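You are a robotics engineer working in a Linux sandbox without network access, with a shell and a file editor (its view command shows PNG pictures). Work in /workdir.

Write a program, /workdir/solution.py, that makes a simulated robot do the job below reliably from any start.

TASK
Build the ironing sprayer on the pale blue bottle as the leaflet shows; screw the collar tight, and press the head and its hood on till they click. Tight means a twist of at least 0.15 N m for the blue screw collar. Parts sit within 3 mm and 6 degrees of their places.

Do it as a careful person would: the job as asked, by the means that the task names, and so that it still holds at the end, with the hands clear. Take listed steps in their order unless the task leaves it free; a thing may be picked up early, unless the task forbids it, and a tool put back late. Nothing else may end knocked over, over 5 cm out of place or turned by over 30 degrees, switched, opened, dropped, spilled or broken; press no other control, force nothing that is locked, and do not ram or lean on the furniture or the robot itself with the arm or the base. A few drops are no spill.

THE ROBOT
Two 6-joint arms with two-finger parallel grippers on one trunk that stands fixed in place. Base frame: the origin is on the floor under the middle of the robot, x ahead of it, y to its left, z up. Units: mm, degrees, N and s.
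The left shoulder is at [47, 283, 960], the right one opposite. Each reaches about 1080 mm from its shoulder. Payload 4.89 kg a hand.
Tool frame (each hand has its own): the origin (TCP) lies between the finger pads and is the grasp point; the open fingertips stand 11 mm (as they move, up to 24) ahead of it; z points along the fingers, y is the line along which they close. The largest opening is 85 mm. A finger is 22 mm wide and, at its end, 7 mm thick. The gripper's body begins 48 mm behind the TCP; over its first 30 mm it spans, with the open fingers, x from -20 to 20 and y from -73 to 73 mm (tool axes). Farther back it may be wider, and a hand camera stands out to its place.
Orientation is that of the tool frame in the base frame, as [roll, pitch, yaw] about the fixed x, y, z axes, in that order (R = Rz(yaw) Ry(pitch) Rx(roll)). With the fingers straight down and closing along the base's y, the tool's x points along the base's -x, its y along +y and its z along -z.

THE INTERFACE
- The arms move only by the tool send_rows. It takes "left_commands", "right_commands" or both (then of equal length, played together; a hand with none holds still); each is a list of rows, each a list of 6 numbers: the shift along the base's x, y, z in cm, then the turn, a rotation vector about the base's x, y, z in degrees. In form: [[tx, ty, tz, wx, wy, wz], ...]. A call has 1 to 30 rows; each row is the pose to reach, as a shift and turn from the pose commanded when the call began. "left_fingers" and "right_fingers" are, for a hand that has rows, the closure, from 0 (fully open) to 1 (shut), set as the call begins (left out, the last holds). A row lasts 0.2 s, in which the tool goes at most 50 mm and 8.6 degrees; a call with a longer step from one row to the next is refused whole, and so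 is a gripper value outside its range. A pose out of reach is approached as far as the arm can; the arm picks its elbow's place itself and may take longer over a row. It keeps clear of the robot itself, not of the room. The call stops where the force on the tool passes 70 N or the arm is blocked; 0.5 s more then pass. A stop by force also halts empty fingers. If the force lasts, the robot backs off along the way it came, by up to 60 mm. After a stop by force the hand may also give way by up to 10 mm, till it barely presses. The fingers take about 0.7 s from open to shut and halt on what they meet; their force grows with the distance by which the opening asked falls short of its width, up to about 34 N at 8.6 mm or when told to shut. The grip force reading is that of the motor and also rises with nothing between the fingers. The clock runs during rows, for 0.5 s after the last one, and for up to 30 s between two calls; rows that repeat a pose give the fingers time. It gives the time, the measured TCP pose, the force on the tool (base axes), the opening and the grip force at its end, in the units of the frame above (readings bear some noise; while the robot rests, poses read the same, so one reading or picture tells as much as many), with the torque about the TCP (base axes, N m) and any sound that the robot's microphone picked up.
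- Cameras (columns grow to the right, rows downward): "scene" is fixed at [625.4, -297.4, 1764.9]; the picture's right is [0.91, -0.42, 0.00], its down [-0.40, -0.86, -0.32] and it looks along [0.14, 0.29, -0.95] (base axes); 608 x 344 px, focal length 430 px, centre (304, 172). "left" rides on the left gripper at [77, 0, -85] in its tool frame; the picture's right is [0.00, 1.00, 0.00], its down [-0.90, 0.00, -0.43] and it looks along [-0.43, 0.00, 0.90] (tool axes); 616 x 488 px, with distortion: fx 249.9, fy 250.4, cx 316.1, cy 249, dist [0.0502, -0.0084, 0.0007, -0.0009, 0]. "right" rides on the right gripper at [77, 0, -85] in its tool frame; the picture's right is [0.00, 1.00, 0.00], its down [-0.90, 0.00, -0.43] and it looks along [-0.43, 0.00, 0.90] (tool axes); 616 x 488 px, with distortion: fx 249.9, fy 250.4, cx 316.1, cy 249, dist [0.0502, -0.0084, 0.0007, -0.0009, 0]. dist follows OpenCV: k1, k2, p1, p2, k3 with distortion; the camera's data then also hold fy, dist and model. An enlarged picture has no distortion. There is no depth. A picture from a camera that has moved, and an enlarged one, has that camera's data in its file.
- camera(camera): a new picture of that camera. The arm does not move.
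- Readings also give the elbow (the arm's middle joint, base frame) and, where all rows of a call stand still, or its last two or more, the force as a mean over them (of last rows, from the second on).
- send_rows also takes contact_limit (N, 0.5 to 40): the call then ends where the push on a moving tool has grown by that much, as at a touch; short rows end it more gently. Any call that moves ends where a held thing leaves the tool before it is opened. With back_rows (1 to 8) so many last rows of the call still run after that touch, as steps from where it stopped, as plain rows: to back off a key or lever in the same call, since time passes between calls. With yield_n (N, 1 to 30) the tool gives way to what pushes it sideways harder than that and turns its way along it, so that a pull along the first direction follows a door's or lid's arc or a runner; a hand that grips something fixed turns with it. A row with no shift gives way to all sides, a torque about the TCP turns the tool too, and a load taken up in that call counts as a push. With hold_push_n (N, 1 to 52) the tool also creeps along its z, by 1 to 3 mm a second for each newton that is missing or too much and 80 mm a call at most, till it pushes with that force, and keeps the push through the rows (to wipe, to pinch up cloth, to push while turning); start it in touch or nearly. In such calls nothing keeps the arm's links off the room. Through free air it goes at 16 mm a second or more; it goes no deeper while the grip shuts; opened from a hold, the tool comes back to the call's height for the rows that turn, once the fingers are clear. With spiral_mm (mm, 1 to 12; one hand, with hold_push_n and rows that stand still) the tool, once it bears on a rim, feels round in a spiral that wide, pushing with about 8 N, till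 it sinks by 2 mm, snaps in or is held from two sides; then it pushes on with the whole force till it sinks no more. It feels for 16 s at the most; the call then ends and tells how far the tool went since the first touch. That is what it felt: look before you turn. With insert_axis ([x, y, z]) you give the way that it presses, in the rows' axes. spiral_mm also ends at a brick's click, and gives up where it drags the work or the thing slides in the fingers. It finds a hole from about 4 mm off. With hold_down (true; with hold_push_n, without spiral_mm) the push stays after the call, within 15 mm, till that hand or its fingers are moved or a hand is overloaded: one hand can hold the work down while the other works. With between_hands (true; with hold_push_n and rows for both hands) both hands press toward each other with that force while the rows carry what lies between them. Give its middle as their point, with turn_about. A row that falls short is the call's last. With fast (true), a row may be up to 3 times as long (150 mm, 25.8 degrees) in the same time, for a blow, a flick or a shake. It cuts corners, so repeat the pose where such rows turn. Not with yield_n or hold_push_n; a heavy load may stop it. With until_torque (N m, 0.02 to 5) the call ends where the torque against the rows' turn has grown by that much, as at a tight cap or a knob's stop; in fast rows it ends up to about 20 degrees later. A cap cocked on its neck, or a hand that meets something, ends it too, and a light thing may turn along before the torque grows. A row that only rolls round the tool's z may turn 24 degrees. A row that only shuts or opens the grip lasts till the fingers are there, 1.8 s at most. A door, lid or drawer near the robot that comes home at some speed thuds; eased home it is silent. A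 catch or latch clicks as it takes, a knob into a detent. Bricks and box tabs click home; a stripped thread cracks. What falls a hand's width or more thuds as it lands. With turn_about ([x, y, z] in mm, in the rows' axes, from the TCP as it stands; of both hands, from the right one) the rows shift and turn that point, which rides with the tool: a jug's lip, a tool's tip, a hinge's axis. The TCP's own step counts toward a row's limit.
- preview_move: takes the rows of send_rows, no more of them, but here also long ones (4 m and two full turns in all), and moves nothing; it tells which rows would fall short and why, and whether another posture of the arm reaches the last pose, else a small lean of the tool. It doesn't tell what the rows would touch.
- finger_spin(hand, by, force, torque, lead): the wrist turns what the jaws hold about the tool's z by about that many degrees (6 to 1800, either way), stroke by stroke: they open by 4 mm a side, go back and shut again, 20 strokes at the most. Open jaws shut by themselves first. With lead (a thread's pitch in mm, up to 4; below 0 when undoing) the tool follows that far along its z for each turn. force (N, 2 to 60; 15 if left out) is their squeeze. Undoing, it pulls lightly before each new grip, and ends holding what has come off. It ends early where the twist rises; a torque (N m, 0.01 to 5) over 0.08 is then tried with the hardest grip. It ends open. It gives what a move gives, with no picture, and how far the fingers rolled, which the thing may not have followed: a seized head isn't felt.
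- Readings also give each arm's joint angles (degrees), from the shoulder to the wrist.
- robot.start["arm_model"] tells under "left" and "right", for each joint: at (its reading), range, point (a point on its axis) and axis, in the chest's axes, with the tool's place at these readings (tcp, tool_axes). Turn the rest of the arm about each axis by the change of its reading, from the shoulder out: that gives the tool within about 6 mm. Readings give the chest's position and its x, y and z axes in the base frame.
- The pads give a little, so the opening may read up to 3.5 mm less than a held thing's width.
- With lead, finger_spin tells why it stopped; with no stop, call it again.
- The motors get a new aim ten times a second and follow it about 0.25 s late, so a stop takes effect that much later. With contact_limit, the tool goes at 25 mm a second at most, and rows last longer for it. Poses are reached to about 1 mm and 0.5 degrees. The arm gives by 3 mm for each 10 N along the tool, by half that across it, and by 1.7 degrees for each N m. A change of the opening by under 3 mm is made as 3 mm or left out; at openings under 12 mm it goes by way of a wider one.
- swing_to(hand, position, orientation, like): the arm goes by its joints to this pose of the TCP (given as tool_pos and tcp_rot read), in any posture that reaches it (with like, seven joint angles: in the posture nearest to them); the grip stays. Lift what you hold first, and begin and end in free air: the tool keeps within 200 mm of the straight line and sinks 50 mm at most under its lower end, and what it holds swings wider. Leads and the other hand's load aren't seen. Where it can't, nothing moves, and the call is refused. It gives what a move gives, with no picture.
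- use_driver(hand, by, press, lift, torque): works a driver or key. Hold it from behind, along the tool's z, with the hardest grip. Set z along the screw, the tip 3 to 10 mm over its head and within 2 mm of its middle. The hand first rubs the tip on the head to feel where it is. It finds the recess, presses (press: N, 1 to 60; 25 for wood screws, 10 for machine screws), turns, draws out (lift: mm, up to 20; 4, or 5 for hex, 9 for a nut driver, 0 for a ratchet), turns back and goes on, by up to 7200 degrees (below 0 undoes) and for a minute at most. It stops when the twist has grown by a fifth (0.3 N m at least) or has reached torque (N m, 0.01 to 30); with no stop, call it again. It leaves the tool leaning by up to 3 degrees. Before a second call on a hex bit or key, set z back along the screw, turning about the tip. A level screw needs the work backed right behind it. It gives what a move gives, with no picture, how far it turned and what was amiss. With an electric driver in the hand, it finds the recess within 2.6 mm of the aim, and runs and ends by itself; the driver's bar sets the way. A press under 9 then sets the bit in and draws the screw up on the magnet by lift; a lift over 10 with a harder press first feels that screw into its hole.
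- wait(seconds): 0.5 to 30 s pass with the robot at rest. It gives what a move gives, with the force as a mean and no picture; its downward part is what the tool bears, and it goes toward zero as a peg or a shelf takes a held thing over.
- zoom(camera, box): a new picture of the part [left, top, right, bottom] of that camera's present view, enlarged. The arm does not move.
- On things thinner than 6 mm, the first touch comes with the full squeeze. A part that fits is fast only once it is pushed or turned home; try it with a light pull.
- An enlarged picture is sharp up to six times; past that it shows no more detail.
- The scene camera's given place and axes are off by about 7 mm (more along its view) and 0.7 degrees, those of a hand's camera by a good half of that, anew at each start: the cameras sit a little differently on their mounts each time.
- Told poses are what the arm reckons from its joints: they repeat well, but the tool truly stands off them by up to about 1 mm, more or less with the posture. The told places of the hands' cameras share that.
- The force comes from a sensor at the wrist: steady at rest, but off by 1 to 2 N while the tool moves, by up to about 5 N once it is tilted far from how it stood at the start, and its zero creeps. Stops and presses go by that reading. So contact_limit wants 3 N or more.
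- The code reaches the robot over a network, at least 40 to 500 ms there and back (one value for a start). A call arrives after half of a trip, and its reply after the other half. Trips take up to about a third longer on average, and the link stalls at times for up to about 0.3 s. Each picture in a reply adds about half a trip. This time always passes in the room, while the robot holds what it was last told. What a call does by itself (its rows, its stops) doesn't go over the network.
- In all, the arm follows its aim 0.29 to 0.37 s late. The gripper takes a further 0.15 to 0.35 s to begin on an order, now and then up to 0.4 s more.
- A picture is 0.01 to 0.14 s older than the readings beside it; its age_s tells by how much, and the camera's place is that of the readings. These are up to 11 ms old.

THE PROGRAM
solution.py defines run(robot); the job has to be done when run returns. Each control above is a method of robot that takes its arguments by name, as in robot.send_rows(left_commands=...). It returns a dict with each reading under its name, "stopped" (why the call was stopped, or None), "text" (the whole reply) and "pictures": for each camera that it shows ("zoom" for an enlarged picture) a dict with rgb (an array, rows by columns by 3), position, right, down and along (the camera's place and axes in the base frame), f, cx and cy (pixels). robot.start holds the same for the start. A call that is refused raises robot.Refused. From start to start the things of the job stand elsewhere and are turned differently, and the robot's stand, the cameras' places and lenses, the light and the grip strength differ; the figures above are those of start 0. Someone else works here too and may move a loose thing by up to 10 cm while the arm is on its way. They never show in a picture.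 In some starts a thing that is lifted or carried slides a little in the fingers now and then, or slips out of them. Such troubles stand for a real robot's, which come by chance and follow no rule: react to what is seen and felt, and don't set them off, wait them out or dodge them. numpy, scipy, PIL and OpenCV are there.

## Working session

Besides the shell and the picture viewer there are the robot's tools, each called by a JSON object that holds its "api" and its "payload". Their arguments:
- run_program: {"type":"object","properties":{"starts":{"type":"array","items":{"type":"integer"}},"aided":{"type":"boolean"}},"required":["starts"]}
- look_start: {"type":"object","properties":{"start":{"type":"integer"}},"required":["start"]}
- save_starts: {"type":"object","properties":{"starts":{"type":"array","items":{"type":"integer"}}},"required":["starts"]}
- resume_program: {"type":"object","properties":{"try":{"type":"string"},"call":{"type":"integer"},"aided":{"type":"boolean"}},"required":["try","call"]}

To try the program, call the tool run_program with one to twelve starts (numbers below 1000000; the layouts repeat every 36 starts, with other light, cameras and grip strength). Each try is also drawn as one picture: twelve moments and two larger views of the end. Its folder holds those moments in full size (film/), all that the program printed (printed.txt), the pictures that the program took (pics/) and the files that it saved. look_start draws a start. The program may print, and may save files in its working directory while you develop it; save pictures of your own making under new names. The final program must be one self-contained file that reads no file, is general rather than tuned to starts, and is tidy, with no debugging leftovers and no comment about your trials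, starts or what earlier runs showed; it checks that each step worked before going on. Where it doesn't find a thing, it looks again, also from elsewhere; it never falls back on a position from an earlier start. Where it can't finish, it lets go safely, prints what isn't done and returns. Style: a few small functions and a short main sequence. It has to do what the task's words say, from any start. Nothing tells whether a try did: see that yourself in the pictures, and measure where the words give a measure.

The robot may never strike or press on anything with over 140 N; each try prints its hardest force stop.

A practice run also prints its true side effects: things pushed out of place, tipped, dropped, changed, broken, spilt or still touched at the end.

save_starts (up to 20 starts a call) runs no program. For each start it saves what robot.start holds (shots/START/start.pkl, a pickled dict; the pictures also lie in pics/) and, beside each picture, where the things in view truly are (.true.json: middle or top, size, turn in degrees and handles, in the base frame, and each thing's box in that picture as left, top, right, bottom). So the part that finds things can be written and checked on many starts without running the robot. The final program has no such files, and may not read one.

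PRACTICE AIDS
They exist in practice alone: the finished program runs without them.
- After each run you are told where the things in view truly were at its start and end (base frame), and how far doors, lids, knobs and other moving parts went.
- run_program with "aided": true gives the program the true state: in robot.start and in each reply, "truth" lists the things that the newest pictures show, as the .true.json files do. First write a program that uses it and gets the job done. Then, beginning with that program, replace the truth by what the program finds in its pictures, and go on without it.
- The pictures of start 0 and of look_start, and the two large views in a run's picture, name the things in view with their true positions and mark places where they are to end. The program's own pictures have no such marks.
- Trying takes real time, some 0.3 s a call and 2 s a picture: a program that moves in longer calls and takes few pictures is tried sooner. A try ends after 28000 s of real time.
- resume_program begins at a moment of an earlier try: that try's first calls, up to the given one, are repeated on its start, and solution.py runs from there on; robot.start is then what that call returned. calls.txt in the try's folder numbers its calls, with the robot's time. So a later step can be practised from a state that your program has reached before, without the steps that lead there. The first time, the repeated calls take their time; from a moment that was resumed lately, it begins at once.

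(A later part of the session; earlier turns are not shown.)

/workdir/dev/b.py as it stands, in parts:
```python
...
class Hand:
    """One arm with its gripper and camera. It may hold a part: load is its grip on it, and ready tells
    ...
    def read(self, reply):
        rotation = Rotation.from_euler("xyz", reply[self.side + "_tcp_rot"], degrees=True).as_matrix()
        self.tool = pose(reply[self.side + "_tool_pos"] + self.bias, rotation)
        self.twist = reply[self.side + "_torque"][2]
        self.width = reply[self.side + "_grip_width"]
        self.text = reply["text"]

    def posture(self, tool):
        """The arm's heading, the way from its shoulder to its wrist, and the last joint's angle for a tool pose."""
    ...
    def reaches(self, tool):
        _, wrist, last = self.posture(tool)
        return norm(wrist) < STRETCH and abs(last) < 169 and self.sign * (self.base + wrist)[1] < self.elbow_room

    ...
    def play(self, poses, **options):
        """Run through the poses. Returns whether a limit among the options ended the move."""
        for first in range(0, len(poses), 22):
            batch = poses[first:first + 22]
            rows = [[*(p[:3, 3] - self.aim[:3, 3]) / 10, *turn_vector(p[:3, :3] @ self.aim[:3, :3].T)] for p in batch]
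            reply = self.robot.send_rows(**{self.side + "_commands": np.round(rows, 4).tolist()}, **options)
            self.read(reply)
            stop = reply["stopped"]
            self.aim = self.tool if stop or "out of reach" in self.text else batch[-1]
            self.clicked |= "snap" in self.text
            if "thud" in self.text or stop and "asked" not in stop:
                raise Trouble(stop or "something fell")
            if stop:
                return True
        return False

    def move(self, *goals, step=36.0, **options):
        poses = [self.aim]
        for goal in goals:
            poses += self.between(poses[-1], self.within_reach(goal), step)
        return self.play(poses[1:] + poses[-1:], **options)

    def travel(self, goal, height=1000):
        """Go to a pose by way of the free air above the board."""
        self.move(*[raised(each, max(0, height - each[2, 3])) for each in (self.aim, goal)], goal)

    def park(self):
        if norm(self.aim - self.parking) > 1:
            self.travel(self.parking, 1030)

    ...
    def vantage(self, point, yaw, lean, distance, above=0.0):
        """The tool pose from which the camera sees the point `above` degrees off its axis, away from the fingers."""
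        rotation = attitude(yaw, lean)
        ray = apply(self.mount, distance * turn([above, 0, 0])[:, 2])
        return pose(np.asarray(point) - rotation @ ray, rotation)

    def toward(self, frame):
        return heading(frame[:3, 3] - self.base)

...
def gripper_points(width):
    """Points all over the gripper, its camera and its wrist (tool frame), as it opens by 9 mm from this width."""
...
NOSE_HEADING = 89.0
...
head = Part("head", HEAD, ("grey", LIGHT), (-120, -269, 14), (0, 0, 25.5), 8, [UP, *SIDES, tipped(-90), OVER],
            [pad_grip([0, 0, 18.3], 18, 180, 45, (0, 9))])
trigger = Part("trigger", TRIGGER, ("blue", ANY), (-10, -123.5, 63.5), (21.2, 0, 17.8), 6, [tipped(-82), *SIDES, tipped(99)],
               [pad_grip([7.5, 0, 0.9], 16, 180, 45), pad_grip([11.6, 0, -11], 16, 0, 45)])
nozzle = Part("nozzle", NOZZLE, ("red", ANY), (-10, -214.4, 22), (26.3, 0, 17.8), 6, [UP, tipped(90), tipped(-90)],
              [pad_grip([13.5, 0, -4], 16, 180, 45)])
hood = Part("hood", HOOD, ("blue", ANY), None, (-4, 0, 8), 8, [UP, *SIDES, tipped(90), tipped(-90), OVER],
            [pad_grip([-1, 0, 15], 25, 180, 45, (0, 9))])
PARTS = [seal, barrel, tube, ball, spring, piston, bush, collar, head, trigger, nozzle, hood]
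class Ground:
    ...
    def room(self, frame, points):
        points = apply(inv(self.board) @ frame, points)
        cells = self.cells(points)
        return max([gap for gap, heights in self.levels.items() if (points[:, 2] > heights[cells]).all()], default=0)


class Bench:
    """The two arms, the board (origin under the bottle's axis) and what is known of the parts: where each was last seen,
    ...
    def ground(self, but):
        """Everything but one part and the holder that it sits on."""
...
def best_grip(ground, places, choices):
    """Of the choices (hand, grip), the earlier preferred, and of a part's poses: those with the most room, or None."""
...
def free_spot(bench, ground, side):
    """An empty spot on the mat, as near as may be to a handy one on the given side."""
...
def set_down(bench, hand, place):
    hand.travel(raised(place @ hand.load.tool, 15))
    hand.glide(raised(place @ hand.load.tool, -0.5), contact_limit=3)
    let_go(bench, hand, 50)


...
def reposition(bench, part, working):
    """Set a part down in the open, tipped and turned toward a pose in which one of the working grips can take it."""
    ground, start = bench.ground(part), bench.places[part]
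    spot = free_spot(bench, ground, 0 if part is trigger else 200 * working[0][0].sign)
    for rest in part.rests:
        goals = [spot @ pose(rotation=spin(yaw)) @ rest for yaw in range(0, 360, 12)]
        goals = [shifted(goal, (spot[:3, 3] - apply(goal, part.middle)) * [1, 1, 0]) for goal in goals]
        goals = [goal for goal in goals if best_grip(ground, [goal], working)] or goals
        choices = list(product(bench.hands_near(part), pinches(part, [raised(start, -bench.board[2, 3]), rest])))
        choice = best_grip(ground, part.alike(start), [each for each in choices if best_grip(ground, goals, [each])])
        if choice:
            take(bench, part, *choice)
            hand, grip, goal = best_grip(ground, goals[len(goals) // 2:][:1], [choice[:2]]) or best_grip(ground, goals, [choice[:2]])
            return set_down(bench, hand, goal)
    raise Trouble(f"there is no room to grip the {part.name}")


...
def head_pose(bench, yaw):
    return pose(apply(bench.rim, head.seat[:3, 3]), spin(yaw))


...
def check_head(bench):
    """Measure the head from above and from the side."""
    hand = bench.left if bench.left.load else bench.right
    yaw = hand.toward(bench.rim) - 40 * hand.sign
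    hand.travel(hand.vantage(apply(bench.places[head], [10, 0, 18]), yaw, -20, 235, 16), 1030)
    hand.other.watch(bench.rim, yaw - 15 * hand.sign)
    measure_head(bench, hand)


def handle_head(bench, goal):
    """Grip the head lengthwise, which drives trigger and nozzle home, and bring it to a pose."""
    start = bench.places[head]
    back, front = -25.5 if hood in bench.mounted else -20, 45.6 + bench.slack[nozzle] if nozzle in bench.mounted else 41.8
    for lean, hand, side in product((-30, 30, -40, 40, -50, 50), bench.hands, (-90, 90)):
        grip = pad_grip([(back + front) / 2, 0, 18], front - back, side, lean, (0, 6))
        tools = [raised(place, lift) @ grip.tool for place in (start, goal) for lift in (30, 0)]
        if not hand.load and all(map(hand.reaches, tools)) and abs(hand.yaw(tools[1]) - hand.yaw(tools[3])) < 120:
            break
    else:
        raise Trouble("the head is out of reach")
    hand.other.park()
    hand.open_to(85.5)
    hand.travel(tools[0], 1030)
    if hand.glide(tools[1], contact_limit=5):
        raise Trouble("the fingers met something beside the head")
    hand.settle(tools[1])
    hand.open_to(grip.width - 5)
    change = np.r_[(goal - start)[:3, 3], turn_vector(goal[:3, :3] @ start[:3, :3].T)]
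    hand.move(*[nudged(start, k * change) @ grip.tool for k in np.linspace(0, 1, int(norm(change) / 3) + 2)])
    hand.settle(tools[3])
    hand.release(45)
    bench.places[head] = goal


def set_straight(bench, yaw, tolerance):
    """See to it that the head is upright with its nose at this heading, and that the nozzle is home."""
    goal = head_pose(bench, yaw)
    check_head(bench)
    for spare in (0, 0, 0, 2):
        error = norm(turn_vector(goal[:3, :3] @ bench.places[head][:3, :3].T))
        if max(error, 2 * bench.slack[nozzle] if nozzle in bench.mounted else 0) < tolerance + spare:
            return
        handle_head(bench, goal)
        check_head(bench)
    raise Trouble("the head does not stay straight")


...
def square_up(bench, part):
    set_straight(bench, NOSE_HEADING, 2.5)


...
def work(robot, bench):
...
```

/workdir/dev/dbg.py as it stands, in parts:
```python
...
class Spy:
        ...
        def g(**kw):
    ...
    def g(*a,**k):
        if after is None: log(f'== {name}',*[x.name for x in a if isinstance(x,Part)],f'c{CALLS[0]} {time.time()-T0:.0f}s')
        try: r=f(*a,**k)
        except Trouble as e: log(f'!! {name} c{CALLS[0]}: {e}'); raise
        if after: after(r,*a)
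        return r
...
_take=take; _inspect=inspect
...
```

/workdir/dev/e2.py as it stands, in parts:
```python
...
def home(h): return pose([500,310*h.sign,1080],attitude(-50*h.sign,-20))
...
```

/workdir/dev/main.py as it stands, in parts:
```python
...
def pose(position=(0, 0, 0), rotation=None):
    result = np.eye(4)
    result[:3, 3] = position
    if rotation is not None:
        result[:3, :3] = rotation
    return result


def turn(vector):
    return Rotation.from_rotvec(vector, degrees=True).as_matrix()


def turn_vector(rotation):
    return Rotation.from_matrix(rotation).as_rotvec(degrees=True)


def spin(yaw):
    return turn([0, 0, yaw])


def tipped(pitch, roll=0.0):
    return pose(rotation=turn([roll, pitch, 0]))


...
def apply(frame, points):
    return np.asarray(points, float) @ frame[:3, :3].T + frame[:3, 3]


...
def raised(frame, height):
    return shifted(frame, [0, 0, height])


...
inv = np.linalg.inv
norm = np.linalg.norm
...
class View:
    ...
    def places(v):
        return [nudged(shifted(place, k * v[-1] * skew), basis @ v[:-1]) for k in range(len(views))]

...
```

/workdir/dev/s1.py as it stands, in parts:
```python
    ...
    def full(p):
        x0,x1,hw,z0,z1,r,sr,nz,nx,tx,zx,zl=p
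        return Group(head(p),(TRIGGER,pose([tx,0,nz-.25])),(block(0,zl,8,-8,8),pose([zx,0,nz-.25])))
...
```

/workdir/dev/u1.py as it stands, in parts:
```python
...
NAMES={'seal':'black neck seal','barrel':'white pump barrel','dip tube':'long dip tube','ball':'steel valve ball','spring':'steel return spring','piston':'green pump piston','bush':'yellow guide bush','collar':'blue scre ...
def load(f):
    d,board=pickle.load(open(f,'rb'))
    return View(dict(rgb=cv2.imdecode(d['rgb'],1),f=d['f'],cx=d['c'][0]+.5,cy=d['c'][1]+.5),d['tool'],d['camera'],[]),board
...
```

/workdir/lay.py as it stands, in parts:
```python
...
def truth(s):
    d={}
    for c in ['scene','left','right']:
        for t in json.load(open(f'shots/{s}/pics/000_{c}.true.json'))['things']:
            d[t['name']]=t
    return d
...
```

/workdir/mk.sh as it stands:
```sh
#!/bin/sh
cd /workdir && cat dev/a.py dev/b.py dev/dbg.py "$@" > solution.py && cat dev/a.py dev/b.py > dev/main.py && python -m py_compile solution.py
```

```bash
cd /workdir && cat runs/035_start29/log.txt | grep -v '   T ' | cut -c1-200 | head -70; head -40 runs/035_start29/trace.txt | cut -c1-190
```

```text
== press_hood hood c0 198s
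  heading 71.0
  HEAD c6 [1.47 2.55 1.  ] nod=6.5 roll=-0.7 yaw=71.9 slack {'trigger': -0.4, 'nozzle': 1.5} [0.53, 0.43, 0.6, 0.35, 0.47, 0.33, 0.53, 0.38, 0.43, 0.32, 0.78, 0.83, 0.69, 0.84, 0.76]
== handle_head c6 218s
  [23 send_rows t=1246.2] stopped in row 5 (right hand): the force on the tool passed its limit at 82 N (the readings are from after the stop) (hand on the other arm); the commanded pose is now the me
!! check_head c23: stopped in row 5 (right hand): the force on the tool passed its limit at 82 N (the readings are from after the stop) (hand on the other arm); the commanded pose is now the measured 
!! press_hood c23: stopped in row 5 (right hand): the force on the tool passed its limit at 82 N (the readings are from after the stop) (hand on the other arm); the commanded pose is now the measured 
== stand_back c23 262s
  [28 send_rows t=1259.6] stopped in row 5 (right hand): the force on the tool passed its limit at 91 N (the readings are from after the stop) (hand on the other arm); the commanded pose is now the me
!! stand_back c28: stopped in row 5 (right hand): the force on the tool passed its limit at 91 N (the readings are from after the stop) (hand on the other arm); the commanded pose is now the measured 
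== stand_back c28 271s
== press_hood hood c34 285s
  heading 71.0
  HEAD c39 [1.36 1.86 0.73] nod=2.9 roll=0.5 yaw=71.5 slack {'trigger': 0.0, 'nozzle': 0.2} [0.54, 0.54, 0.63, 0.39, 0.53, 0.4, 0.63, 0.43, 0.56, 0.33, 0.46, 0.39, 0.32, 0.39, 0.46, 0.45, 0.35, 0.36, 
  survey 1 right c42 hood:0.93x24[-55, -218]
  inspect hood n=21 [ 880.1  -217.6   762.45] up=[0. 0. 1.] yaw=-84 s=0.81
== reposition hood c46 349s
  take hood right [] w=41.4 yaw=6 lean=10 room=8
  f004_HOOD take c49: [ 880.05 -217.37  762.45] d=[-0.05  0.23  0.  ] up=[0. 0.] yaw=-84.3 s=0.99
  [62 send_rows t=1381.4] stopped in row 20 (right hand): contact
  survey 2 right c67 hood:0.92x16[-152, -195]
  inspect hood n=16 [ 782.64 -193.97  762.45] up=[0. 0. 1.] yaw=-213 s=0.79
== reposition hood c71 412s
  take hood right [] w=25.2 yaw=147 lean=0 room=8
  f006_HOOD take c74: [ 782.35 -193.69  762.45] d=[-0.28  0.29  0.  ] up=[0. 0.] yaw=146.7 s=0.94
  [86 send_rows t=1438.8] stopped in row 7 (right hand): contact
  survey 3 right c91 hood:0.90x20[-152, -196]
  inspect hood n=16 [ 777.74 -204.22  774.15] up=[0.05 1.   0.  ] yaw=-126 s=0.45
== reposition hood c95 469s
  take hood right [] w=41.4 yaw=60 lean=11 room=8
  f008_HOOD take c98: [ 776.01 -203.61  774.18] d=[-1.74  0.61  0.03] up=[29.53 49.1 ] yaw=149.0 s=0.53
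  survey 4 right c112 hood:0.95x16[-151, -194]
  inspect hood n=7 [ 784.25 -192.46  762.45] up=[0. 0. 1.] yaw=-179 s=0.73
== reposition hood c116 517s
  take hood right [] w=25.2 yaw=1 lean=10 room=8
  f010_HOOD take c119: [ 783.82 -191.75  762.45] d=[-0.43  0.71  0.  ] up=[0. 0.] yaw=-179.6 s=0.75
  [130 send_rows t=1548.3] stopped in row 6 (right hand): contact
!! press_hood c132: the hood cannot be gripped
== stand_back c132 552s
== press_hood hood c138 559s
  heading 71.0
  HEAD c143 [0.91 2.31 1.23] nod=2.7 roll=0.3 yaw=71.6 slack {'trigger': -0.3, 'nozzle': -0.6} [0.77, 0.91, 0.76, 0.94, 0.83]
  survey 5 right c146 hood:0.90x21[-151, -197]
  inspect hood n=16 [ 788.6  -185.16  774.86] up=[-0.   -1.   -0.01] yaw=-55 s=0.49
== reposition hood c150 587s
  take hood right [] w=41.4 yaw=60 lean=35 room=3
  f013_HOOD take c153: [ 786.94 -188.44  774.77] d=[-1.66 -3.28 -0.08] up=[-28.65 -49.62] yaw=150.0 s=0.45
!! reposition c153: the hood is not where it was seen
!! press_hood c153: the hood is not where it was seen
== stand_back c153 593s
== press_hood hood c159 601s
  heading 71.0
  HEAD c164 [1.06 2.14 0.98] nod=2.8 roll=0.2 yaw=71.5 slack {'trigger': -0.1, 'nozzle': -0.4} [0.77, 0.91, 0.78, 0.97, 0.82]
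  survey 6 right c167 hood:0.90x21[-150, -198]
  inspect hood n=16 [ 783.45 -195.46  762.45] up=[0. 0. 1.] yaw=-213 s=0.51
== reposition hood c171 629s
  take hood right [] w=25.2 yaw=147 lean=0 room=8
  f016_HOOD take c174: [ 783.95 -195.01  762.45] d=[0.5  0.45 0.  ] up=[0. 0.] yaw=144.3 s=0.94
  [186 send_rows t=1693.7] stopped in row 7 (right hand): contact
  survey 7 right c191 hood:0.90x21[-151, -196]
  inspect hood n=16 [ 782.49 -194.43  762.45] up=[0. 0. 1.] yaw=-214 s=0.62
== reposition hood c195 680s
  take hood right [] w=25.2 yaw=146 lean=0 room=8
  f018_HOOD take c198: [ 782.57 -194.08  762.45] d=[0.09 0.35 0.  ] up=[0. 0.] yaw=144.4 s=0.94
  survey 8 right c213 hood:0.90x22[-152, -196]
  inspect hood n=16 [ 782.11 -194.99  762.45] up=[0. 0. 1.] yaw=-211 s=0.45
== reposition hood c217 729s
  take hood right [] w=25.2 yaw=149 lean=0 room=8
  f020_HOOD take c220: [ 782.86 -194.07  762.45] d=[0.75 0.92 0.  ] up=[0. 0.] yaw=144.5 s=0.94
  [230 send_rows t=1811.7] stopped in row 7 (right hand): contact
1 move<travel right n=22 [845.4, -21.8, 1068.8] [179.6, 7.7, -148.7] F=[0.7, 1.5, 0.9] T=[-0.25, 0.11, -0.04] w=27.3 g=0.1
2 move<travel right n=7 [880.4, -14.9, 1079.3] [-180.0, 20.1, -114.4] F=[1.4, 2.1, 2.6] T=[-0.44, 0.23, 0.0] w=27.3 g=0.0
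3 open_to<watch left n=2 [796.9, 54.5, 1010.9] [-179.9, 42.1, 157.0] F=[0.7, -0.7, 0.0] T=[0.05, 0.13, 0.04] w=85.1 g=0.1
4 move<travel left n=5 [790.3, 32.6, 1010.3] [-180.0, 41.8, 165.5] F=[0.9, -1.4, 0.7] T=[0.13, 0.2, 0.1] w=85.1 g=0.1
7 move<travel right n=18 [460.1, -351.3, 1109.7] [180.0, 15.1, -140.0] F=[2.2, 1.8, 1.6] T=[-0.3, 0.35, -0.03] w=27.3 g=0.0
8 open_to<handle_head left n=2 [790.4, 32.9, 1010.5] [-180.0, 41.8, 165.5] F=[0.0, -0.5, 0.0] T=[0.01, 0.03, 0.03] w=85.1 g=0.0
9 move<travel left n=9 [935.1, 19.8, 969.9] [-172.5, 30.2, 165.6] F=[0.3, -0.9, 0.3] T=[0.11, 0.09, 0.06] w=85.1 g=0.2
10 move<glide left n=12 [936.0, 20.1, 939.1] [-172.5, 30.2, 165.6] F=[0.1, -1.6, 0.5] T=[0.21, 0.05, 0.1] w=85.1 g=0.1
11 move<settle left n=2 [936.0, 20.1, 939.1] [-172.5, 30.2, 165.6] F=[0.5, -2.0, 0.5] T=[0.25, 0.11, 0.11] w=85.1 g=0.1
12 settle<handle_head left n=2 [934.7, 19.4, 939.7] [-172.5, 30.8, 166.0] F=[0.7, -0.8, 0.4] T=[0.09, 0.14, 0.03] w=85.1 g=0.0
13 settle<handle_head left n=2 [935.6, 19.9, 938.8] [-172.5, 30.7, 166.0] F=[-0.3, -1.1, 0.9] T=[0.15, 0.06, 0.08] w=85.1 g=0.1
14 open_to<handle_head left n=2 [935.5, 19.8, 939.2] [-172.4, 30.8, 165.5] F=[0.1, -1.6, 1.1] T=[0.14, 0.06, 0.09] w=65.1 g=6.4
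15 move<handle_head left n=5 [933.8, 14.1, 940.5] [179.9, 30.1, 161.0] F=[0.5, -1.7, 1.8] T=[0.08, 0.11, 0.08] w=65.1 g=6.6
16 move<settle left n=2 [933.8, 14.2, 940.5] [179.9, 30.0, 161.0] F=[0.5, -2.0, 1.6] T=[0.15, 0.1, 0.09] w=65.1 g=6.9
17 settle<handle_head left n=2 [933.8, 14.2, 940.5] [179.9, 30.0, 161.0] F=[0.6, -1.3, 1.9] T=[0.07, 0.13, 0.04] w=65.1 g=6.1
18 settle<handle_head left n=2 [933.2, 14.9, 940.7] [180.0, 30.1, 161.0] F=[0.7, -1.1, 3.1] T=[0.01, 0.09, 0.02] w=65.1 g=6.6
19 open_to<release left n=2 [933.3, 14.6, 939.3] [179.9, 30.1, 161.0] F=[0.7, -1.5, 0.6] T=[0.17, 0.14, 0.07] w=75.7 g=0.0
20 move<release left n=5 [933.0, 14.7, 984.7] [180.0, 30.1, 161.0] F=[-0.5, -0.5, 0.6] T=[0.06, -0.01, 0.03] w=75.7 g=0.0
21 move<travel right n=18 [879.6, -19.4, 1082.0] [179.9, 19.9, -114.1] F=[-7.0, -7.2, 10.1] T=[-0.5, 0.41, 0.25] w=30.4 g=1.9
22 open_to<watch left n=2 [936.1, 19.5, 978.3] [-178.9, 29.4, 161.1] F=[8.6, 7.9, -7.5] T=[-0.37, 0.33, -0.41] w=84.5 g=0.1
23 move<travel left n=9 [909.3, 32.0, 999.0] [-179.7, 29.1, 165.0] F=[2.3, -0.1, -1.9] T=[-0.02, 0.15, -0.04] w=85.1 g=0.1
24 open_to<release left n=2 [908.5, 31.8, 1004.3] [-179.9, 30.6, 164.3] F=[4.2, -1.8, 1.9] T=[0.1, 0.5, 0.23] w=85.1 g=0.1
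25 move<release left n=4 [908.9, 31.8, 1033.1] [179.5, 30.8, 164.2] F=[5.1, -2.2, -2.2] T=[0.29, 0.27, 0.3] w=84.5 g=0.1
26 open_to<release right n=2 [863.4, -14.9, 1099.8] [178.1, 20.2, -113.0] F=[-8.6, 2.6, 5.8] T=[-0.28, 0.12, 0.18] w=45.5 g=10.2
27 move<release right n=4 [850.2, -19.9, 1127.5] [177.7, 20.1, -113.4] F=[1.5, 1.9, 2.0] T=[-0.38, 0.25, 0.04] w=41.6 g=0.1
28 move<travel left n=19 [837.1, 84.2, 1049.0] [178.9, 26.8, 162.5] F=[-5.5, 2.1, 0.4] T=[-0.11, -0.36, -0.3] w=85.1 g=0.8
29 open_to<release left n=2 [864.7, 66.0, 1038.5] [178.2, 25.6, 166.0] F=[0.9, -0.1, -2.0] T=[0.24, 0.04, 0.05] w=84.7 g=0.1
30 move<release left n=4 [865.1, 64.8, 1066.4] [177.5, 24.9, 166.5] F=[5.2, -3.1, -4.5] T=[0.61, 0.27, 0.42] w=84.0 g=0.0
31 open_to<release right n=2 [829.1, 2.5, 1132.3] [174.9, 20.7, -113.4] F=[-3.0, 2.0, 6.9] T=[-0.35, 0.12, 0.06] w=60.7 g=3.7
32 move<release right n=4 [816.0, -2.6, 1159.4] [174.8, 20.6, -113.5] F=[1.4, 1.3, 1.6] T=[-0.3, 0.18, 0.03] w=52.8 g=0.1
33 move<travel left n=16 [487.1, 331.5, 1099.7] [178.7, 13.7, 143.2] F=[0.5, -1.0, 0.9] T=[0.16, 0.1, 0.0] w=85.1 g=0.0
34 move<travel right n=18 [422.8, -329.6, 1132.4] [174.8, 15.4, -139.0] F=[2.0, 1.2, 1.8] T=[-0.27, 0.31, 0.03] w=52.8 g=0.0
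35 move<travel right n=18 [843.8, 4.8, 1100.1] [174.7, 20.7, -113.6] F=[1.4, 1.4, 2.4] T=[-0.36, 0.2, 0.07] w=52.8 g=0.0
36 open_to<watch left n=2 [487.2, 331.4, 1099.7] [178.7, 13.6, 143.2] F=[1.2, -0.1, 1.0] T=[0.01, 0.21, -0.02] w=85.1 g=0.0
37 move<travel left n=16 [817.3, 14.2, 1001.1] [-179.7, 40.3, 169.5] F=[0.9, -1.2, 1.3] T=[0.11, 0.27, 0.09] w=85.1 g=0.1
40 move<travel left n=16 [486.8, 331.3, 1100.2] [178.5, 13.5, 143.2] F=[0.8, -0.5, 0.6] T=[0.08, 0.14, 0.0] w=85.1 g=0.1
41 move<travel right n=12 [779.2, -166.0, 1085.5] [174.6, 10.6, -179.3] F=[1.5, 1.3, 1.4] T=[-0.25, 0.24, -0.04] w=52.8 g=0.0
43 move<travel right n=10 [790.0, -162.3, 931.7] [174.6, 12.5, 144.6] F=[1.9, 1.3, 0.7] T=[-0.22, 0.3, -0.07] w=52.8 g=0.1
45 move<travel right n=21 [815.4, -257.7, 931.6] [174.6, 12.6, -115.5] F=[0.8, 1.3, 1.4] T=[-0.27, 0.09, 0.02] w=52.8 g=0.0
47 open_to<take right n=2 [815.4, -257.7, 931.6] [174.6, 12.6, -115.5] F=[0.8, 1.1, 1.3] T=[-0.23, 0.09, 0.03] w=62.7 g=0.0
```

View /workdir/runs/035_start29/film.png

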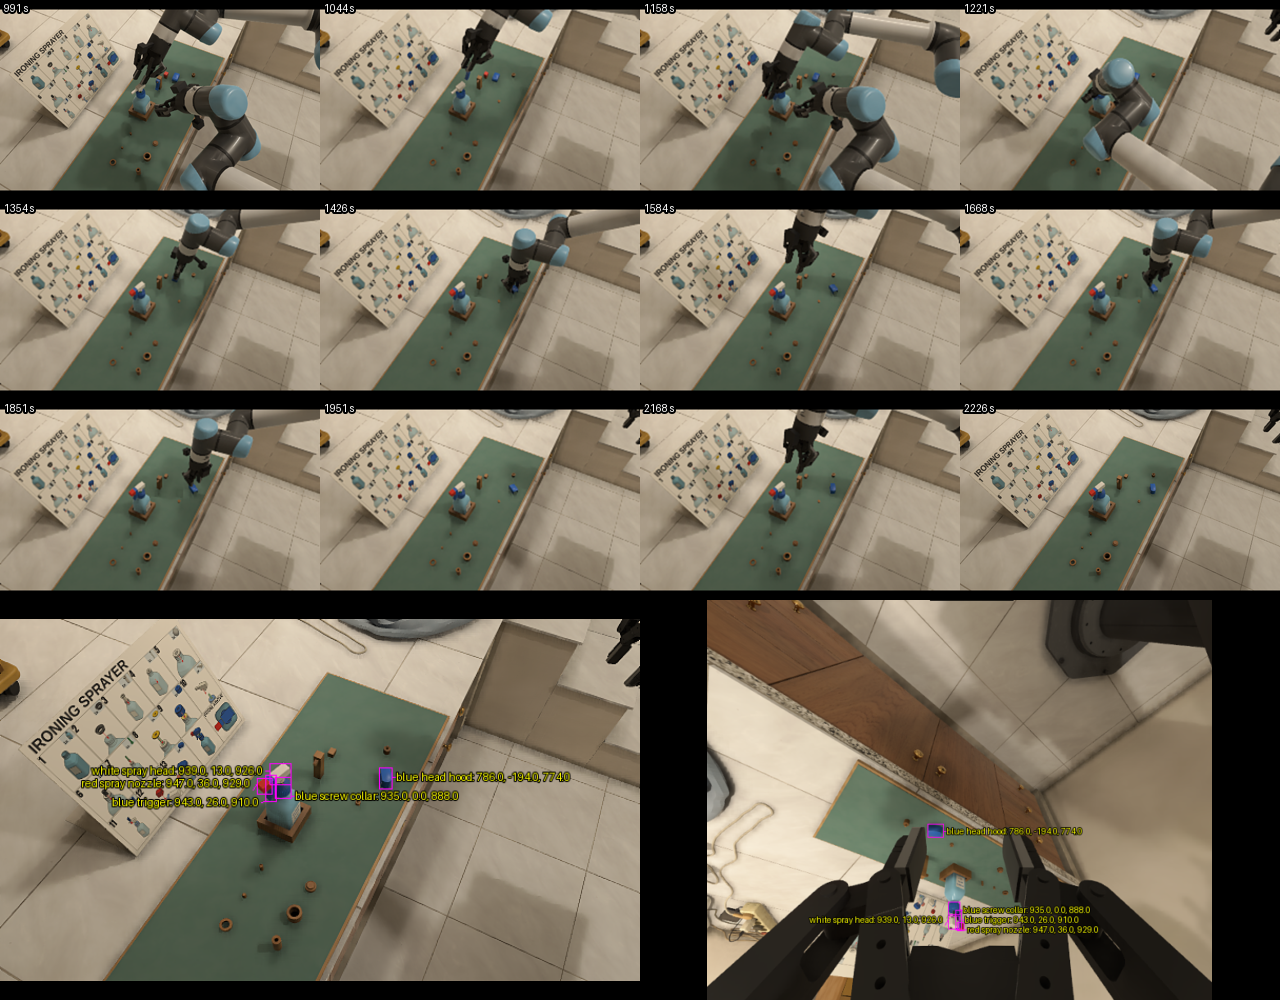

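```bash
cd /workdir && python - <<'E'
s=open('dev/b.py').read()
def rep(a,b,n=1):
    global s
    assert s.count(a)==n,(a,s.count(a))
    s=s.replace(a,b)
rep('''            self.read(reply)
            stop = reply["stopped"]
''','''            self.read(reply)
            self.other.read(reply)
            stop = reply["stopped"]
''')
rep('''        """Go to a pose by way of the free air above the board."""
''','''        """Go to a pose by way of the free air above the board."""
        self.aim = self.tool
''')
rep('''        if norm(self.aim - self.parking) > 1:
''','''        if norm(self.tool - self.parking) > 10:
''')
rep('''    yaw = hand.toward(bench.rim) - 40 * hand.sign
''','''    yaw = hand.toward(bench.rim) - 40 * hand.sign
    hand.other.park()
''')
rep('''        goals = [goal for goal in goals if best_grip(ground, [goal], working)] or goals
''','''        handy = [bool(best_grip(ground, [goal], working)) for goal in goals]
        margins = np.sum([np.roll(handy, k) for k in range(-3, 4)], axis=0)
        goals = [goal for goal, margin in zip(goals, margins) if margin == margins.max()]
''')
rep('''            hand, grip, goal = best_grip(ground, goals[len(goals) // 2:][:1], [choice[:2]]) or best_grip(ground, goals, [choice[:2]])
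            return set_down(bench, hand, goal)
''','''            return set_down(bench, choice[0], best_grip(ground, goals, [choice[:2]])[2])
''')
rep('''        handle_head(bench, goal)
''','''        handle_head(bench, goal @ tipped(-1.5))
''')
rep('''def set_straight(bench, yaw, tolerance):
    """See to it that the head is upright with its nose at this heading, and that the nozzle is home."""
''','''def set_straight(bench, yaw, tolerance):
    """See to it that the head is upright with its nose at this heading, and that the nozzle is home.
    The head is set a little back, as its weight tips the piston forward in its guide."""
''')
rep("set_straight(bench, NOSE_HEADING, 2.5)","set_straight(bench, NOSE_HEADING, 3)")
open('dev/b.py','w').write(s)
E
cat > dev/dry.py <<'E'
"""Dry run: the program's motions on a kinematic stand-in, with perfect sight. Reports clearances and reach."""
import sys; sys.path.insert(0,'dev'); sys.path.insert(0,'.')
from u1 import *
from scipy.spatial import cKDTree
START=pickle.load(open('shots/0/start.pkl','rb'))
def seg(a,b,r): return np.c_[np.linspace(a,b,int(norm(np.array(a)-b)/20)+2),np.full(int(norm(np.array(a)-b)/20)+2,r)]
def arm(h,tool):
    bearing,w,last=h.posture(tool); across=spin(bearing)[:,1]
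    p0=apply(tool,[0,0,-242]); link=np.cross(tool[:3,2],across); link/=norm(link); p1=p0-100*link
    off=across*((p1-h.base)@across); p2=p1-off*0.95
    return np.vstack([seg(p0,p1,48),seg(p1,p2,48),seg(p2,p2+(h.base+[0,0,500]-p2)*0.4,45)])
class Robot:
    class Refused(Exception): pass
    def __init__(s):
        s.start=dict(START); s.cmd={}; s.w={'left':85.3,'right':85.3}; s.notes={}; s.calls=0; s.time=0; s.turned=0
        for side in s.w: s.cmd[side]=pose(START[side+'_tool_pos'],Rotation.from_euler('xyz',START[side+'_tcp_rot'],degrees=True).as_matrix())
    def note(s,kind,val):
        f=sys._getframe(2); names=[]
        while f: names.append(f.f_code.co_name); part=f.f_locals.get('part',None) if f.f_code.co_name in('lower_in','slide_on','press_hood','press_head','screw_collar','square_up') else None; names+= [part.name] if part else []; f=f.f_back
        names=[n for n in names if n not in('play','move','travel','succeeds','work','run','<module>','one','glide','settle')]
        key=(kind,'<'.join(names[:3]+names[-1:]))
        s.notes[key]=min(s.notes.get(key,1e9),val)
    def send_rows(s,**k):
        side='left' if 'left_commands' in k else 'right'; h=getattr(s.b,side); base=s.cmd[side]; prev=base; s.calls+=1
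        if side+'_fingers' in k: s.w[side]=85.5*(1-k[side+'_fingers'])
        ow=s.w[h.other.side]; ot=s.cmd[h.other.side]
        tree=cKDTree(apply(ot,gripper_points(round(ow))[::5])); oarm=arm(h.other,ot)
        mine=gripper_points(round(s.w[side]))[::7]
        for r in k[side+'_commands']:
            p=pose(base[:3,3]+np.array(r[:3])*10,turn(r[3:])@base[:3,:3]); s.time+=.2
            if norm(p[:3,3]-prev[:3,3])>50 or norm(turn_vector(p[:3,:3]@prev[:3,:3].T))>8.6: s.note('STEP',0)
            if norm(p[:3,3]-prev[:3,3])+norm(p[:3,:3]-prev[:3,:3])*100>3 or r is k[side+'_commands'][-1]:
                pts=apply(p,mine); marm=arm(h,p)
                d=min(tree.query(pts,distance_upper_bound=60)[0].min(),(tree.query(marm[:,:3])[0]-marm[:,3]).min(),
                      (norm(pts[::3,None]-oarm[:,:3],axis=2)-oarm[:,3]).min(),(norm(marm[:,None,:3]-oarm[:,:3],axis=2)-oarm[:,3]-marm[:,3:]).min())
                if d<LIM: s.note('hands',d)
                _,w,last=h.posture(p)
                if norm(w)>808: s.note('reach',817-norm(w))
                if abs(last)>172: s.note('joint',180-abs(last))
                if s.b.board is not None:
                    allp=np.vstack([pts]+([apply(p@inv(h.load.tool),h.part.cloud[::10])] if h.load else []))
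                    q=apply(inv(s.b.board),allp); top=125 if piston not in s.b.mounted else 163 if head not in s.b.mounted else 183
                    if norm(p[:3,3]-prev[:3,3])>13:
                        d=np.hypot(np.maximum(norm(q[:,:2],axis=1)-(18 if head not in s.b.mounted else 46),0),np.maximum(q[:,2]-top,0)).min()
                        if d<10: s.note('bottle',d)
                    if (s.b.board[1,3]+590-np.r_[pts[:,1],marm[:,1]+48]).min()<30: s.note('wall',(s.b.board[1,3]+590-np.r_[pts[:,1],marm[:,1]+48]).min())
            prev=p
        s.cmd[side]=p; s.time+=1; stop=None
        if 'until_torque' in k:
            s.turned+=1; stop='asked' if s.turned>1 else None
        out=dict(stopped=stop,text='snap')
        for sd in s.w:
            out.update({sd+'_tool_pos':s.cmd[sd][:3,3].copy(),sd+'_tcp_rot':Rotation.from_matrix(s.cmd[sd][:3,:3]).as_euler('xyz',degrees=True),sd+'_torque':[0,0,0],sd+'_grip_width':s.w[sd]})
        return out
LIM=25
main.is_held=lambda *a:True
main.fit=lambda shape,views,place,*a,**k:(place,1.0)
Hand.look=lambda *a:None
main.sightings=lambda b,v:{p:[(1,b.places[p])]*(2 if p is hood or p in b.upset else 1) for p in PARTS if p not in b.mounted}
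main.collar_height=lambda *a:-9.5
def fake_head(b,hand,screens=()):
    if nozzle in b.mounted and not hasattr(b,'nodded'): b.nodded=1; b.places[head]=b.places[head]@tipped(6.5)
main.measure_head=fake_head
main.measure_held=lambda *a:None
OUT=[]; _take=main.take
def take(b,p,h,g,place):
    k=[k for k,x in enumerate(p.grips) if x is g]; room=b.ground(p).room(place@g.tool,gripper_points(g.width))
    if not k or room<5 or VERBOSE: OUT.append(f'{p.name[:3]}:{h.side[0].upper()}{k[0] if k else "p"}r{room}')
    return _take(b,p,h,g,place)
main.take=take; VERBOSE=False
def make(s):
    T=truth(s); r=Robot(); b=r.b=Bench(r)
    B=np.array(T['yellow guide bush']['centre'])+[120,110,0] if 'yellow guide bush' in T else np.array(T['white spray head']['centre'])+[120,259,0]
    b.left.elbow_room=B[1]+490
    for h in b.hands: h.park()
    for h in b.hands:
        for yaw, lean, distance, above in ((-45, -38, 190, 5), (0, -45, 170, 10), (45, -35, 280, 5), (130, 38, 260, 10),(155, 35, 170, -10), (155, 42, 280, -10)):
            rim=pose([B[0],B[1],886.5]); h.move(h.vantage(rim[:3,3],h.toward(rim)+h.sign*yaw,lean,distance,above))
        h.park()
    b.board=pose([B[0],B[1],762])
    for p in PARTS:
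        if p in (barrel,spring,piston,collar,hood):
            t=T[NAMES[p.name]]; b.places[p]=pose([*t['centre'][:2],762],spin(0 if p.round else t['yaw']+180))
        else: b.places[p]=b.board@p.stand
    return r,b
def one(s):
    r,b=make(s); OUT.clear(); t=time.time(); work(r,b)
    print(s,b.board[:2,3],*OUT,f'calls {r.calls} {time.time()-t:.0f}s',flush=True)
    for (kind,where),v in r.notes.items(): print(f'     {kind} {v:.0f} {where}')
if __name__=='__main__':
    for s in map(int,sys.argv[1:]): one(s)
E
./mk.sh && timeout 550 python dev/dry.py 29 0 12 8 2>&1 | cut -c1-200
```

```text
Trouble: the hood cannot be gripped
Trouble: the hood cannot be gripped
Trouble: the hood cannot be gripped
Trouble: the hood cannot be gripped
Trouble: the hood cannot be gripped
Trouble: the hood cannot be gripped
Trouble: the hood cannot be gripped
Not done: press on the hood; set the head straight
29 [935.   0.] spr:Rpr5 hoo:Rpr8 hoo:Rpr8 hoo:Rpr8 hoo:Rpr8 hoo:Rpr8 hoo:Rpr8 hoo:Rpr8 hoo:Rpr8 hoo:Rpr8 hoo:Rpr8 hoo:Rpr8 hoo:Rpr8 hoo:Rpr8 hoo:Rpr8 hoo:Rpr8 hoo:Rpr8 hoo:Rpr8 hoo:Rpr8 hoo:Rpr8 hoo:R
     reach 5 make<make
     bottle 10 line_up<lower_in<seal<seal
     reach 5 survey<find<pick<ball
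     reach 5 take<take<reposition<spring
     reach 5 set_down<reposition<pick<spring
     reach 5 survey<find<pick<spring
     bottle 8 line_up<lower_in<bush<bush
     reach 5 survey<find<pick<collar
     reach 4 carry_to<line_up<lower_in<collar
     bottle 8 line_up<lower_in<collar<collar
     reach 5 watch<screw_collar<collar<collar
     bottle 4 screw_collar<collar<collar
     hands 4 screw_collar<collar<collar
     hands 6 open_to<screw_collar<collar<collar
     bottle 8 line_up<press_head<head<head
     bottle 0 release<let_go<press_till_click<head
     reach 3 check_head<set_straight<bring_to_head<trigger
     reach 5 take<take<pick<trigger
     bottle 1 carry_to<bring_to_head<slide_on<trigger
     bottle 1 bring_to_head<slide_on<trigger<trigger
     reach 5 bring_to_head<slide_on<trigger<trigger
     reach 3 check_head<set_straight<bring_to_head<nozzle
     reach 5 take<take<pick<nozzle
     bottle 0 bring_to_head<slide_on<nozzle<nozzle
     reach 3 check_head<set_straight<bring_to_head<hood
The sprayer is built.
0 [835.   0.] calls 320 4s
     reach 5 carry_to<line_up<lower_in<seal
     bottle 10 line_up<lower_in<seal<seal
     reach 4 carry_to<line_up<lower_in<piston
     bottle 8 line_up<lower_in<bush<bush
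     bottle 8 line_up<lower_in<collar<collar
     bottle 4 screw_collar<collar<collar
     hands 4 screw_collar<collar<collar
     hands 6 open_to<screw_collar<collar<collar
     bottle 8 line_up<press_head<head<head
     bottle 0 release<let_go<press_till_click<head
     reach 4 check_head<set_straight<bring_to_head<trigger
     bottle 1 carry_to<bring_to_head<slide_on<trigger
     bottle 2 bring_to_head<slide_on<trigger<trigger
     reach 4 check_head<set_straight<bring_to_head<nozzle
     bottle 0 bring_to_head<slide_on<nozzle<nozzle
     reach 4 check_head<set_straight<bring_to_head<hood
     bottle 0 release<let_go<press_till_click<hood
     reach 4 check_head<set_straight<square_up<head
The sprayer is built.
12 [885. 150.] calls 339 5s
     reach 5 make<make
     bottle 10 line_up<lower_in<seal<seal
     reach 5 survey<find<pick<bush
     bottle 8 line_up<lower_in<bush<bush
     reach 5 survey<find<pick<collar
     bottle 8 line_up<lower_in<collar<collar
     reach 4 watch<screw_collar<collar<collar
     bottle 4 screw_collar<collar<collar
     hands 4 screw_collar<collar<collar
     hands 6 open_to<screw_collar<collar<collar
     reach 4 carry_to<line_up<press_head<head
     joint 4 carry_to<line_up<press_head<head
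     joint 3 line_up<press_head<head<head
     bottle 8 line_up<press_head<head<head
     joint 3 press_till_click<press_head<head<head
     joint 3 open_to<release<let_go<head
     joint 3 release<let_go<press_till_click<head
     bottle 0 release<let_go<press_till_click<head
     joint 3 check_head<set_straight<bring_to_head<trigger
     reach 4 check_head<set_straight<bring_to_head<trigger
     reach 5 take<take<pick<trigger
     reach 2 carry_to<bring_to_head<slide_on<trigger
     bottle 0 carry_to<bring_to_head<slide_on<trigger
     joint 4 carry_to<bring_to_head<slide_on<trigger
     joint 3 bring_to_head<slide_on<trigger<trigger
     bottle 0 bring_to_head<slide_on<trigger<trigger
     reach 5 bring_to_head<slide_on<trigger<trigger
     joint 3 slide_on<trigger<trigger
     joint 3 open_to<release<let_go<trigger
     joint 3 release<let_go<slide_on<trigger
     joint 3 check_head<set_straight<bring_to_head<nozzle
     reach 4 check_head<set_straight<bring_to_head<nozzle
     reach 5 take<take<pick<nozzle
     reach 2 carry_to<bring_to_head<slide_on<nozzle
     joint 4 carry_to<bring_to_head<slide_on<nozzle
     joint 3 bring_to_head<slide_on<nozzle<nozzle
     reach 5 bring_to_head<slide_on<nozzle<nozzle
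     bottle 0 bring_to_head<slide_on<nozzle<nozzle
     joint 3 slide_on<nozzle<nozzle
     joint 3 open_to<release<let_go<nozzle
     joint 3 release<let_go<slide_on<nozzle
     joint 3 check_head<set_straight<bring_to_head<hood
     reach 4 check_head<set_straight<bring_to_head<hood
     reach 3 carry_to<bring_to_head<press_hood<hood
     joint 4 carry_to<bring_to_head<press_hood<hood
     joint 3 bring_to_head<press_hood<hood<hood
     joint 3 press_hood<hood<hood
     joint 3 press_till_click<press_hood<hood<hood
     joint 3 open_to<release<let_go<hood
     joint 3 release<let_go<press_till_click<hood
     bottle 0 release<let_go<press_till_click<hood
     joint 3 check_head<set_straight<square_up<head
     reach 4 check_head<set_straight<square_up<head
     bottle 8 handle_head<set_straight<square_up<head
Trouble: the hood cannot be gripped
Trouble: the hood cannot be gripped
Trouble: the hood cannot be gripped
Trouble: the hood cannot be gripped
Trouble: the hood cannot be gripped
Trouble: the hood cannot be gripped
Trouble: the hood cannot be gripped
Not done: press on the hood; set the head straight
8 [935.  50.] hoo:Rpr8 hoo:Rpr8 hoo:Rpr8 hoo:Rpr8 hoo:Rpr8 hoo:Rpr8 hoo:Rpr8 hoo:Rpr8 hoo:Rpr8 hoo:Rpr8 hoo:Rpr8 hoo:Rpr8 hoo:Rpr8 hoo:Rpr8 hoo:Rpr8 hoo:Rpr8 hoo:Rpr8 hoo:Rpr8 hoo:Rpr8 hoo:Rpr8 hoo:Rp
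     reach 5 make<make
     bottle 10 line_up<lower_in<seal<seal
     reach 5 survey<find<pick<barrel
     reach 5 survey<find<pick<dip tube
     reach 5 survey<find<pick<ball
     reach 5 take<take<pick<spring
     reach 2 carry_to<line_up<lower_in<spring
     bottle 8 line_up<lower_in<bush<bush
     reach 5 survey<find<pick<collar
     reach 5 take<take<pick<collar
     reach 3 carry_to<line_up<lower_in<collar
     bottle 8 line_up<lower_in<collar<collar
     reach 4 watch<screw_collar<collar<collar
     bottle 4 screw_collar<collar<collar
     hands 4 screw_collar<collar<collar
     hands 6 open_to<screw_collar<collar<collar
     bottle 8 line_up<press_head<head<head
     bottle 0 release<let_go<press_till_click<head
     reach 4 check_head<set_straight<bring_to_head<trigger
     reach 5 take<take<pick<trigger
     bottle 1 bring_to_head<slide_on<trigger<trigger
     reach 5 bring_to_head<slide_on<trigger<trigger
     reach 3 check_head<set_straight<bring_to_head<nozzle
     reach 5 take<take<pick<nozzle
     reach 9 bring_to_head<slide_on<nozzle<nozzle
     bottle 0 bring_to_head<slide_on<nozzle<nozzle
     reach 3 check_head<set_straight<bring_to_head<hood
```

```bash
cd /workdir && cat > dev/r4.py <<'E'
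from dry import *
print([ (j['range']) for j in START['arm_model']['right']['joints']] if 'joints' in START['arm_model']['right'] else START['arm_model']['right'])
for s in (12,8,3,29):
    r,b=make(s); h=b.right
    tools = [pose([46, 0, 18]) @ nozzle.grips[0].tool, pose([50, 0, 18]) @ trigger.grips[0].tool, pose([0,0,20])@head.grips[0].tool,pose([-4,0,33])@hood.grips[0].tool]
    print(b.board[:2,3])
    for yaw in {12:range(0,66,6),8:range(30,66,6),3:range(60,95,6),29:range(60,95,6)}[s]:
        print('  ',yaw,[f'{norm(h.posture(head_pose(b,yaw)@t)[1]):.0f}/{h.posture(head_pose(b,yaw)@t)[2]:.0f}' for t in tools])
r,b=make(29); g=b.ground(hood); spot=free_spot(b,g,-200); print(spot[:3,3],hood.rests[0][2,3])
for p in (head,trigger,nozzle,collar,seal,bush,barrel,spring,piston): b.places.pop(p)
g=b.ground(hood)
for yaw in range(0,360,24):
    t=spot@pose(rotation=spin(yaw))@hood.rests[0]@hood.grips[0].tool
    print(yaw,b.right.reaches(t),b.right.reaches(raised(t,45)),g.room(t,gripper_points(25)),round(norm(b.right.posture(t)[1])),round(b.right.posture(t)[2]),apply(t,gripper_points(25))[:,2].min())
E
python dev/r4.py 2>&1 | cut -c1-250
```

```text
{'at': [-5.67, -0.41, 0.0, 102.24, 101.74, 89.99, -5.63], 'range': [[-170.0, 170.0], [-95.0, 112.0], [0.0, 0.0], [2.0, 164.0], [-66.0, 273.0], [-170.0, 170.0], [-175.0, 175.0]], 'point': [[60.0, -420.0, 0.0], [73.6, -282.7, 0.0], [73.6, -282.7, 0.0],
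[885. 150.]
   0 ['826/157', '825/157', '780/156', '778/156']
   6 ['820/163', '819/163', '770/161', '767/161']
   12 ['815/168', '814/168', '761/167', '759/167']
   18 ['811/173', '810/173', '755/172', '752/172']
   24 ['808/178', '807/178', '750/177', '746/177']
   30 ['806/-178', '805/-178', '747/-177', '743/-177']
   36 ['805/-173', '804/-173', '745/-172', '742/-172']
   42 ['806/-168', '804/-168', '746/-167', '743/-167']
   48 ['807/-163', '806/-163', '749/-161', '746/-161']
   54 ['809/-157', '808/-157', '754/-156', '751/-155']
   60 ['813/-152', '811/-152', '760/-149', '757/-149']
[935.  50.]
   30 ['796/-172', '794/-172', '736/-172', '732/-172']
   36 ['796/-167', '795/-167', '737/-166', '733/-166']
   42 ['797/-162', '796/-162', '740/-161', '736/-161']
   48 ['800/-157', '799/-157', '744/-155', '741/-155']
   54 ['803/-151', '802/-151', '751/-149', '748/-149']
   60 ['808/-145', '807/-145', '759/-142', '757/-142']
[885. 100.]
   60 ['786/-149', '785/-149', '735/-146', '733/-146']
   66 ['791/-143', '790/-143', '744/-140', '742/-140']
   72 ['797/-136', '796/-136', '755/-133', '754/-132']
   78 ['804/-129', '803/-129', '768/-125', '767/-125']
   84 ['812/-122', '812/-122', '782/-117', '781/-117']
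   90 ['822/-114', '821/-114', '798/-109', '798/-109']
[935.   0.]
   60 ['787/-142', '786/-142', '741/-139', '739/-139']
   66 ['793/-136', '792/-135', '752/-132', '750/-132']
   72 ['800/-129', '800/-128', '764/-124', '763/-124']
   78 ['808/-121', '808/-121', '779/-116', '778/-116']
   84 ['818/-113', '818/-113', '795/-108', '795/-108']
   90 ['829/-105', '829/-105', '813/-99', '814/-99']
[ 890. -270.  762.] -4.274358644806853e-15
0 False False 8 584 179 762.857864376269
24 True True 8 582 -159 762.857864376269
48 True True 3 609 -132 762.857864376269
72 True True 8 663 -99 762.857864376269
96 True True 8 744 -66 762.857864376269
120 False False 8 828 -41 762.857864376269
144 False False 8 896 -23 762.857864376269
168 False False 8 937 -8 762.857864376269
192 False False 5 949 6 762.857864376269
216 False False 8 929 21 762.857864376269
240 False False 0 880 40 762.857864376269
264 False False 0 807 64 762.857864376269
288 True True 5 728 96 762.857864376269
312 True True 3 664 129 762.857864376269
336 True True 8 614 156 762.857864376269
```

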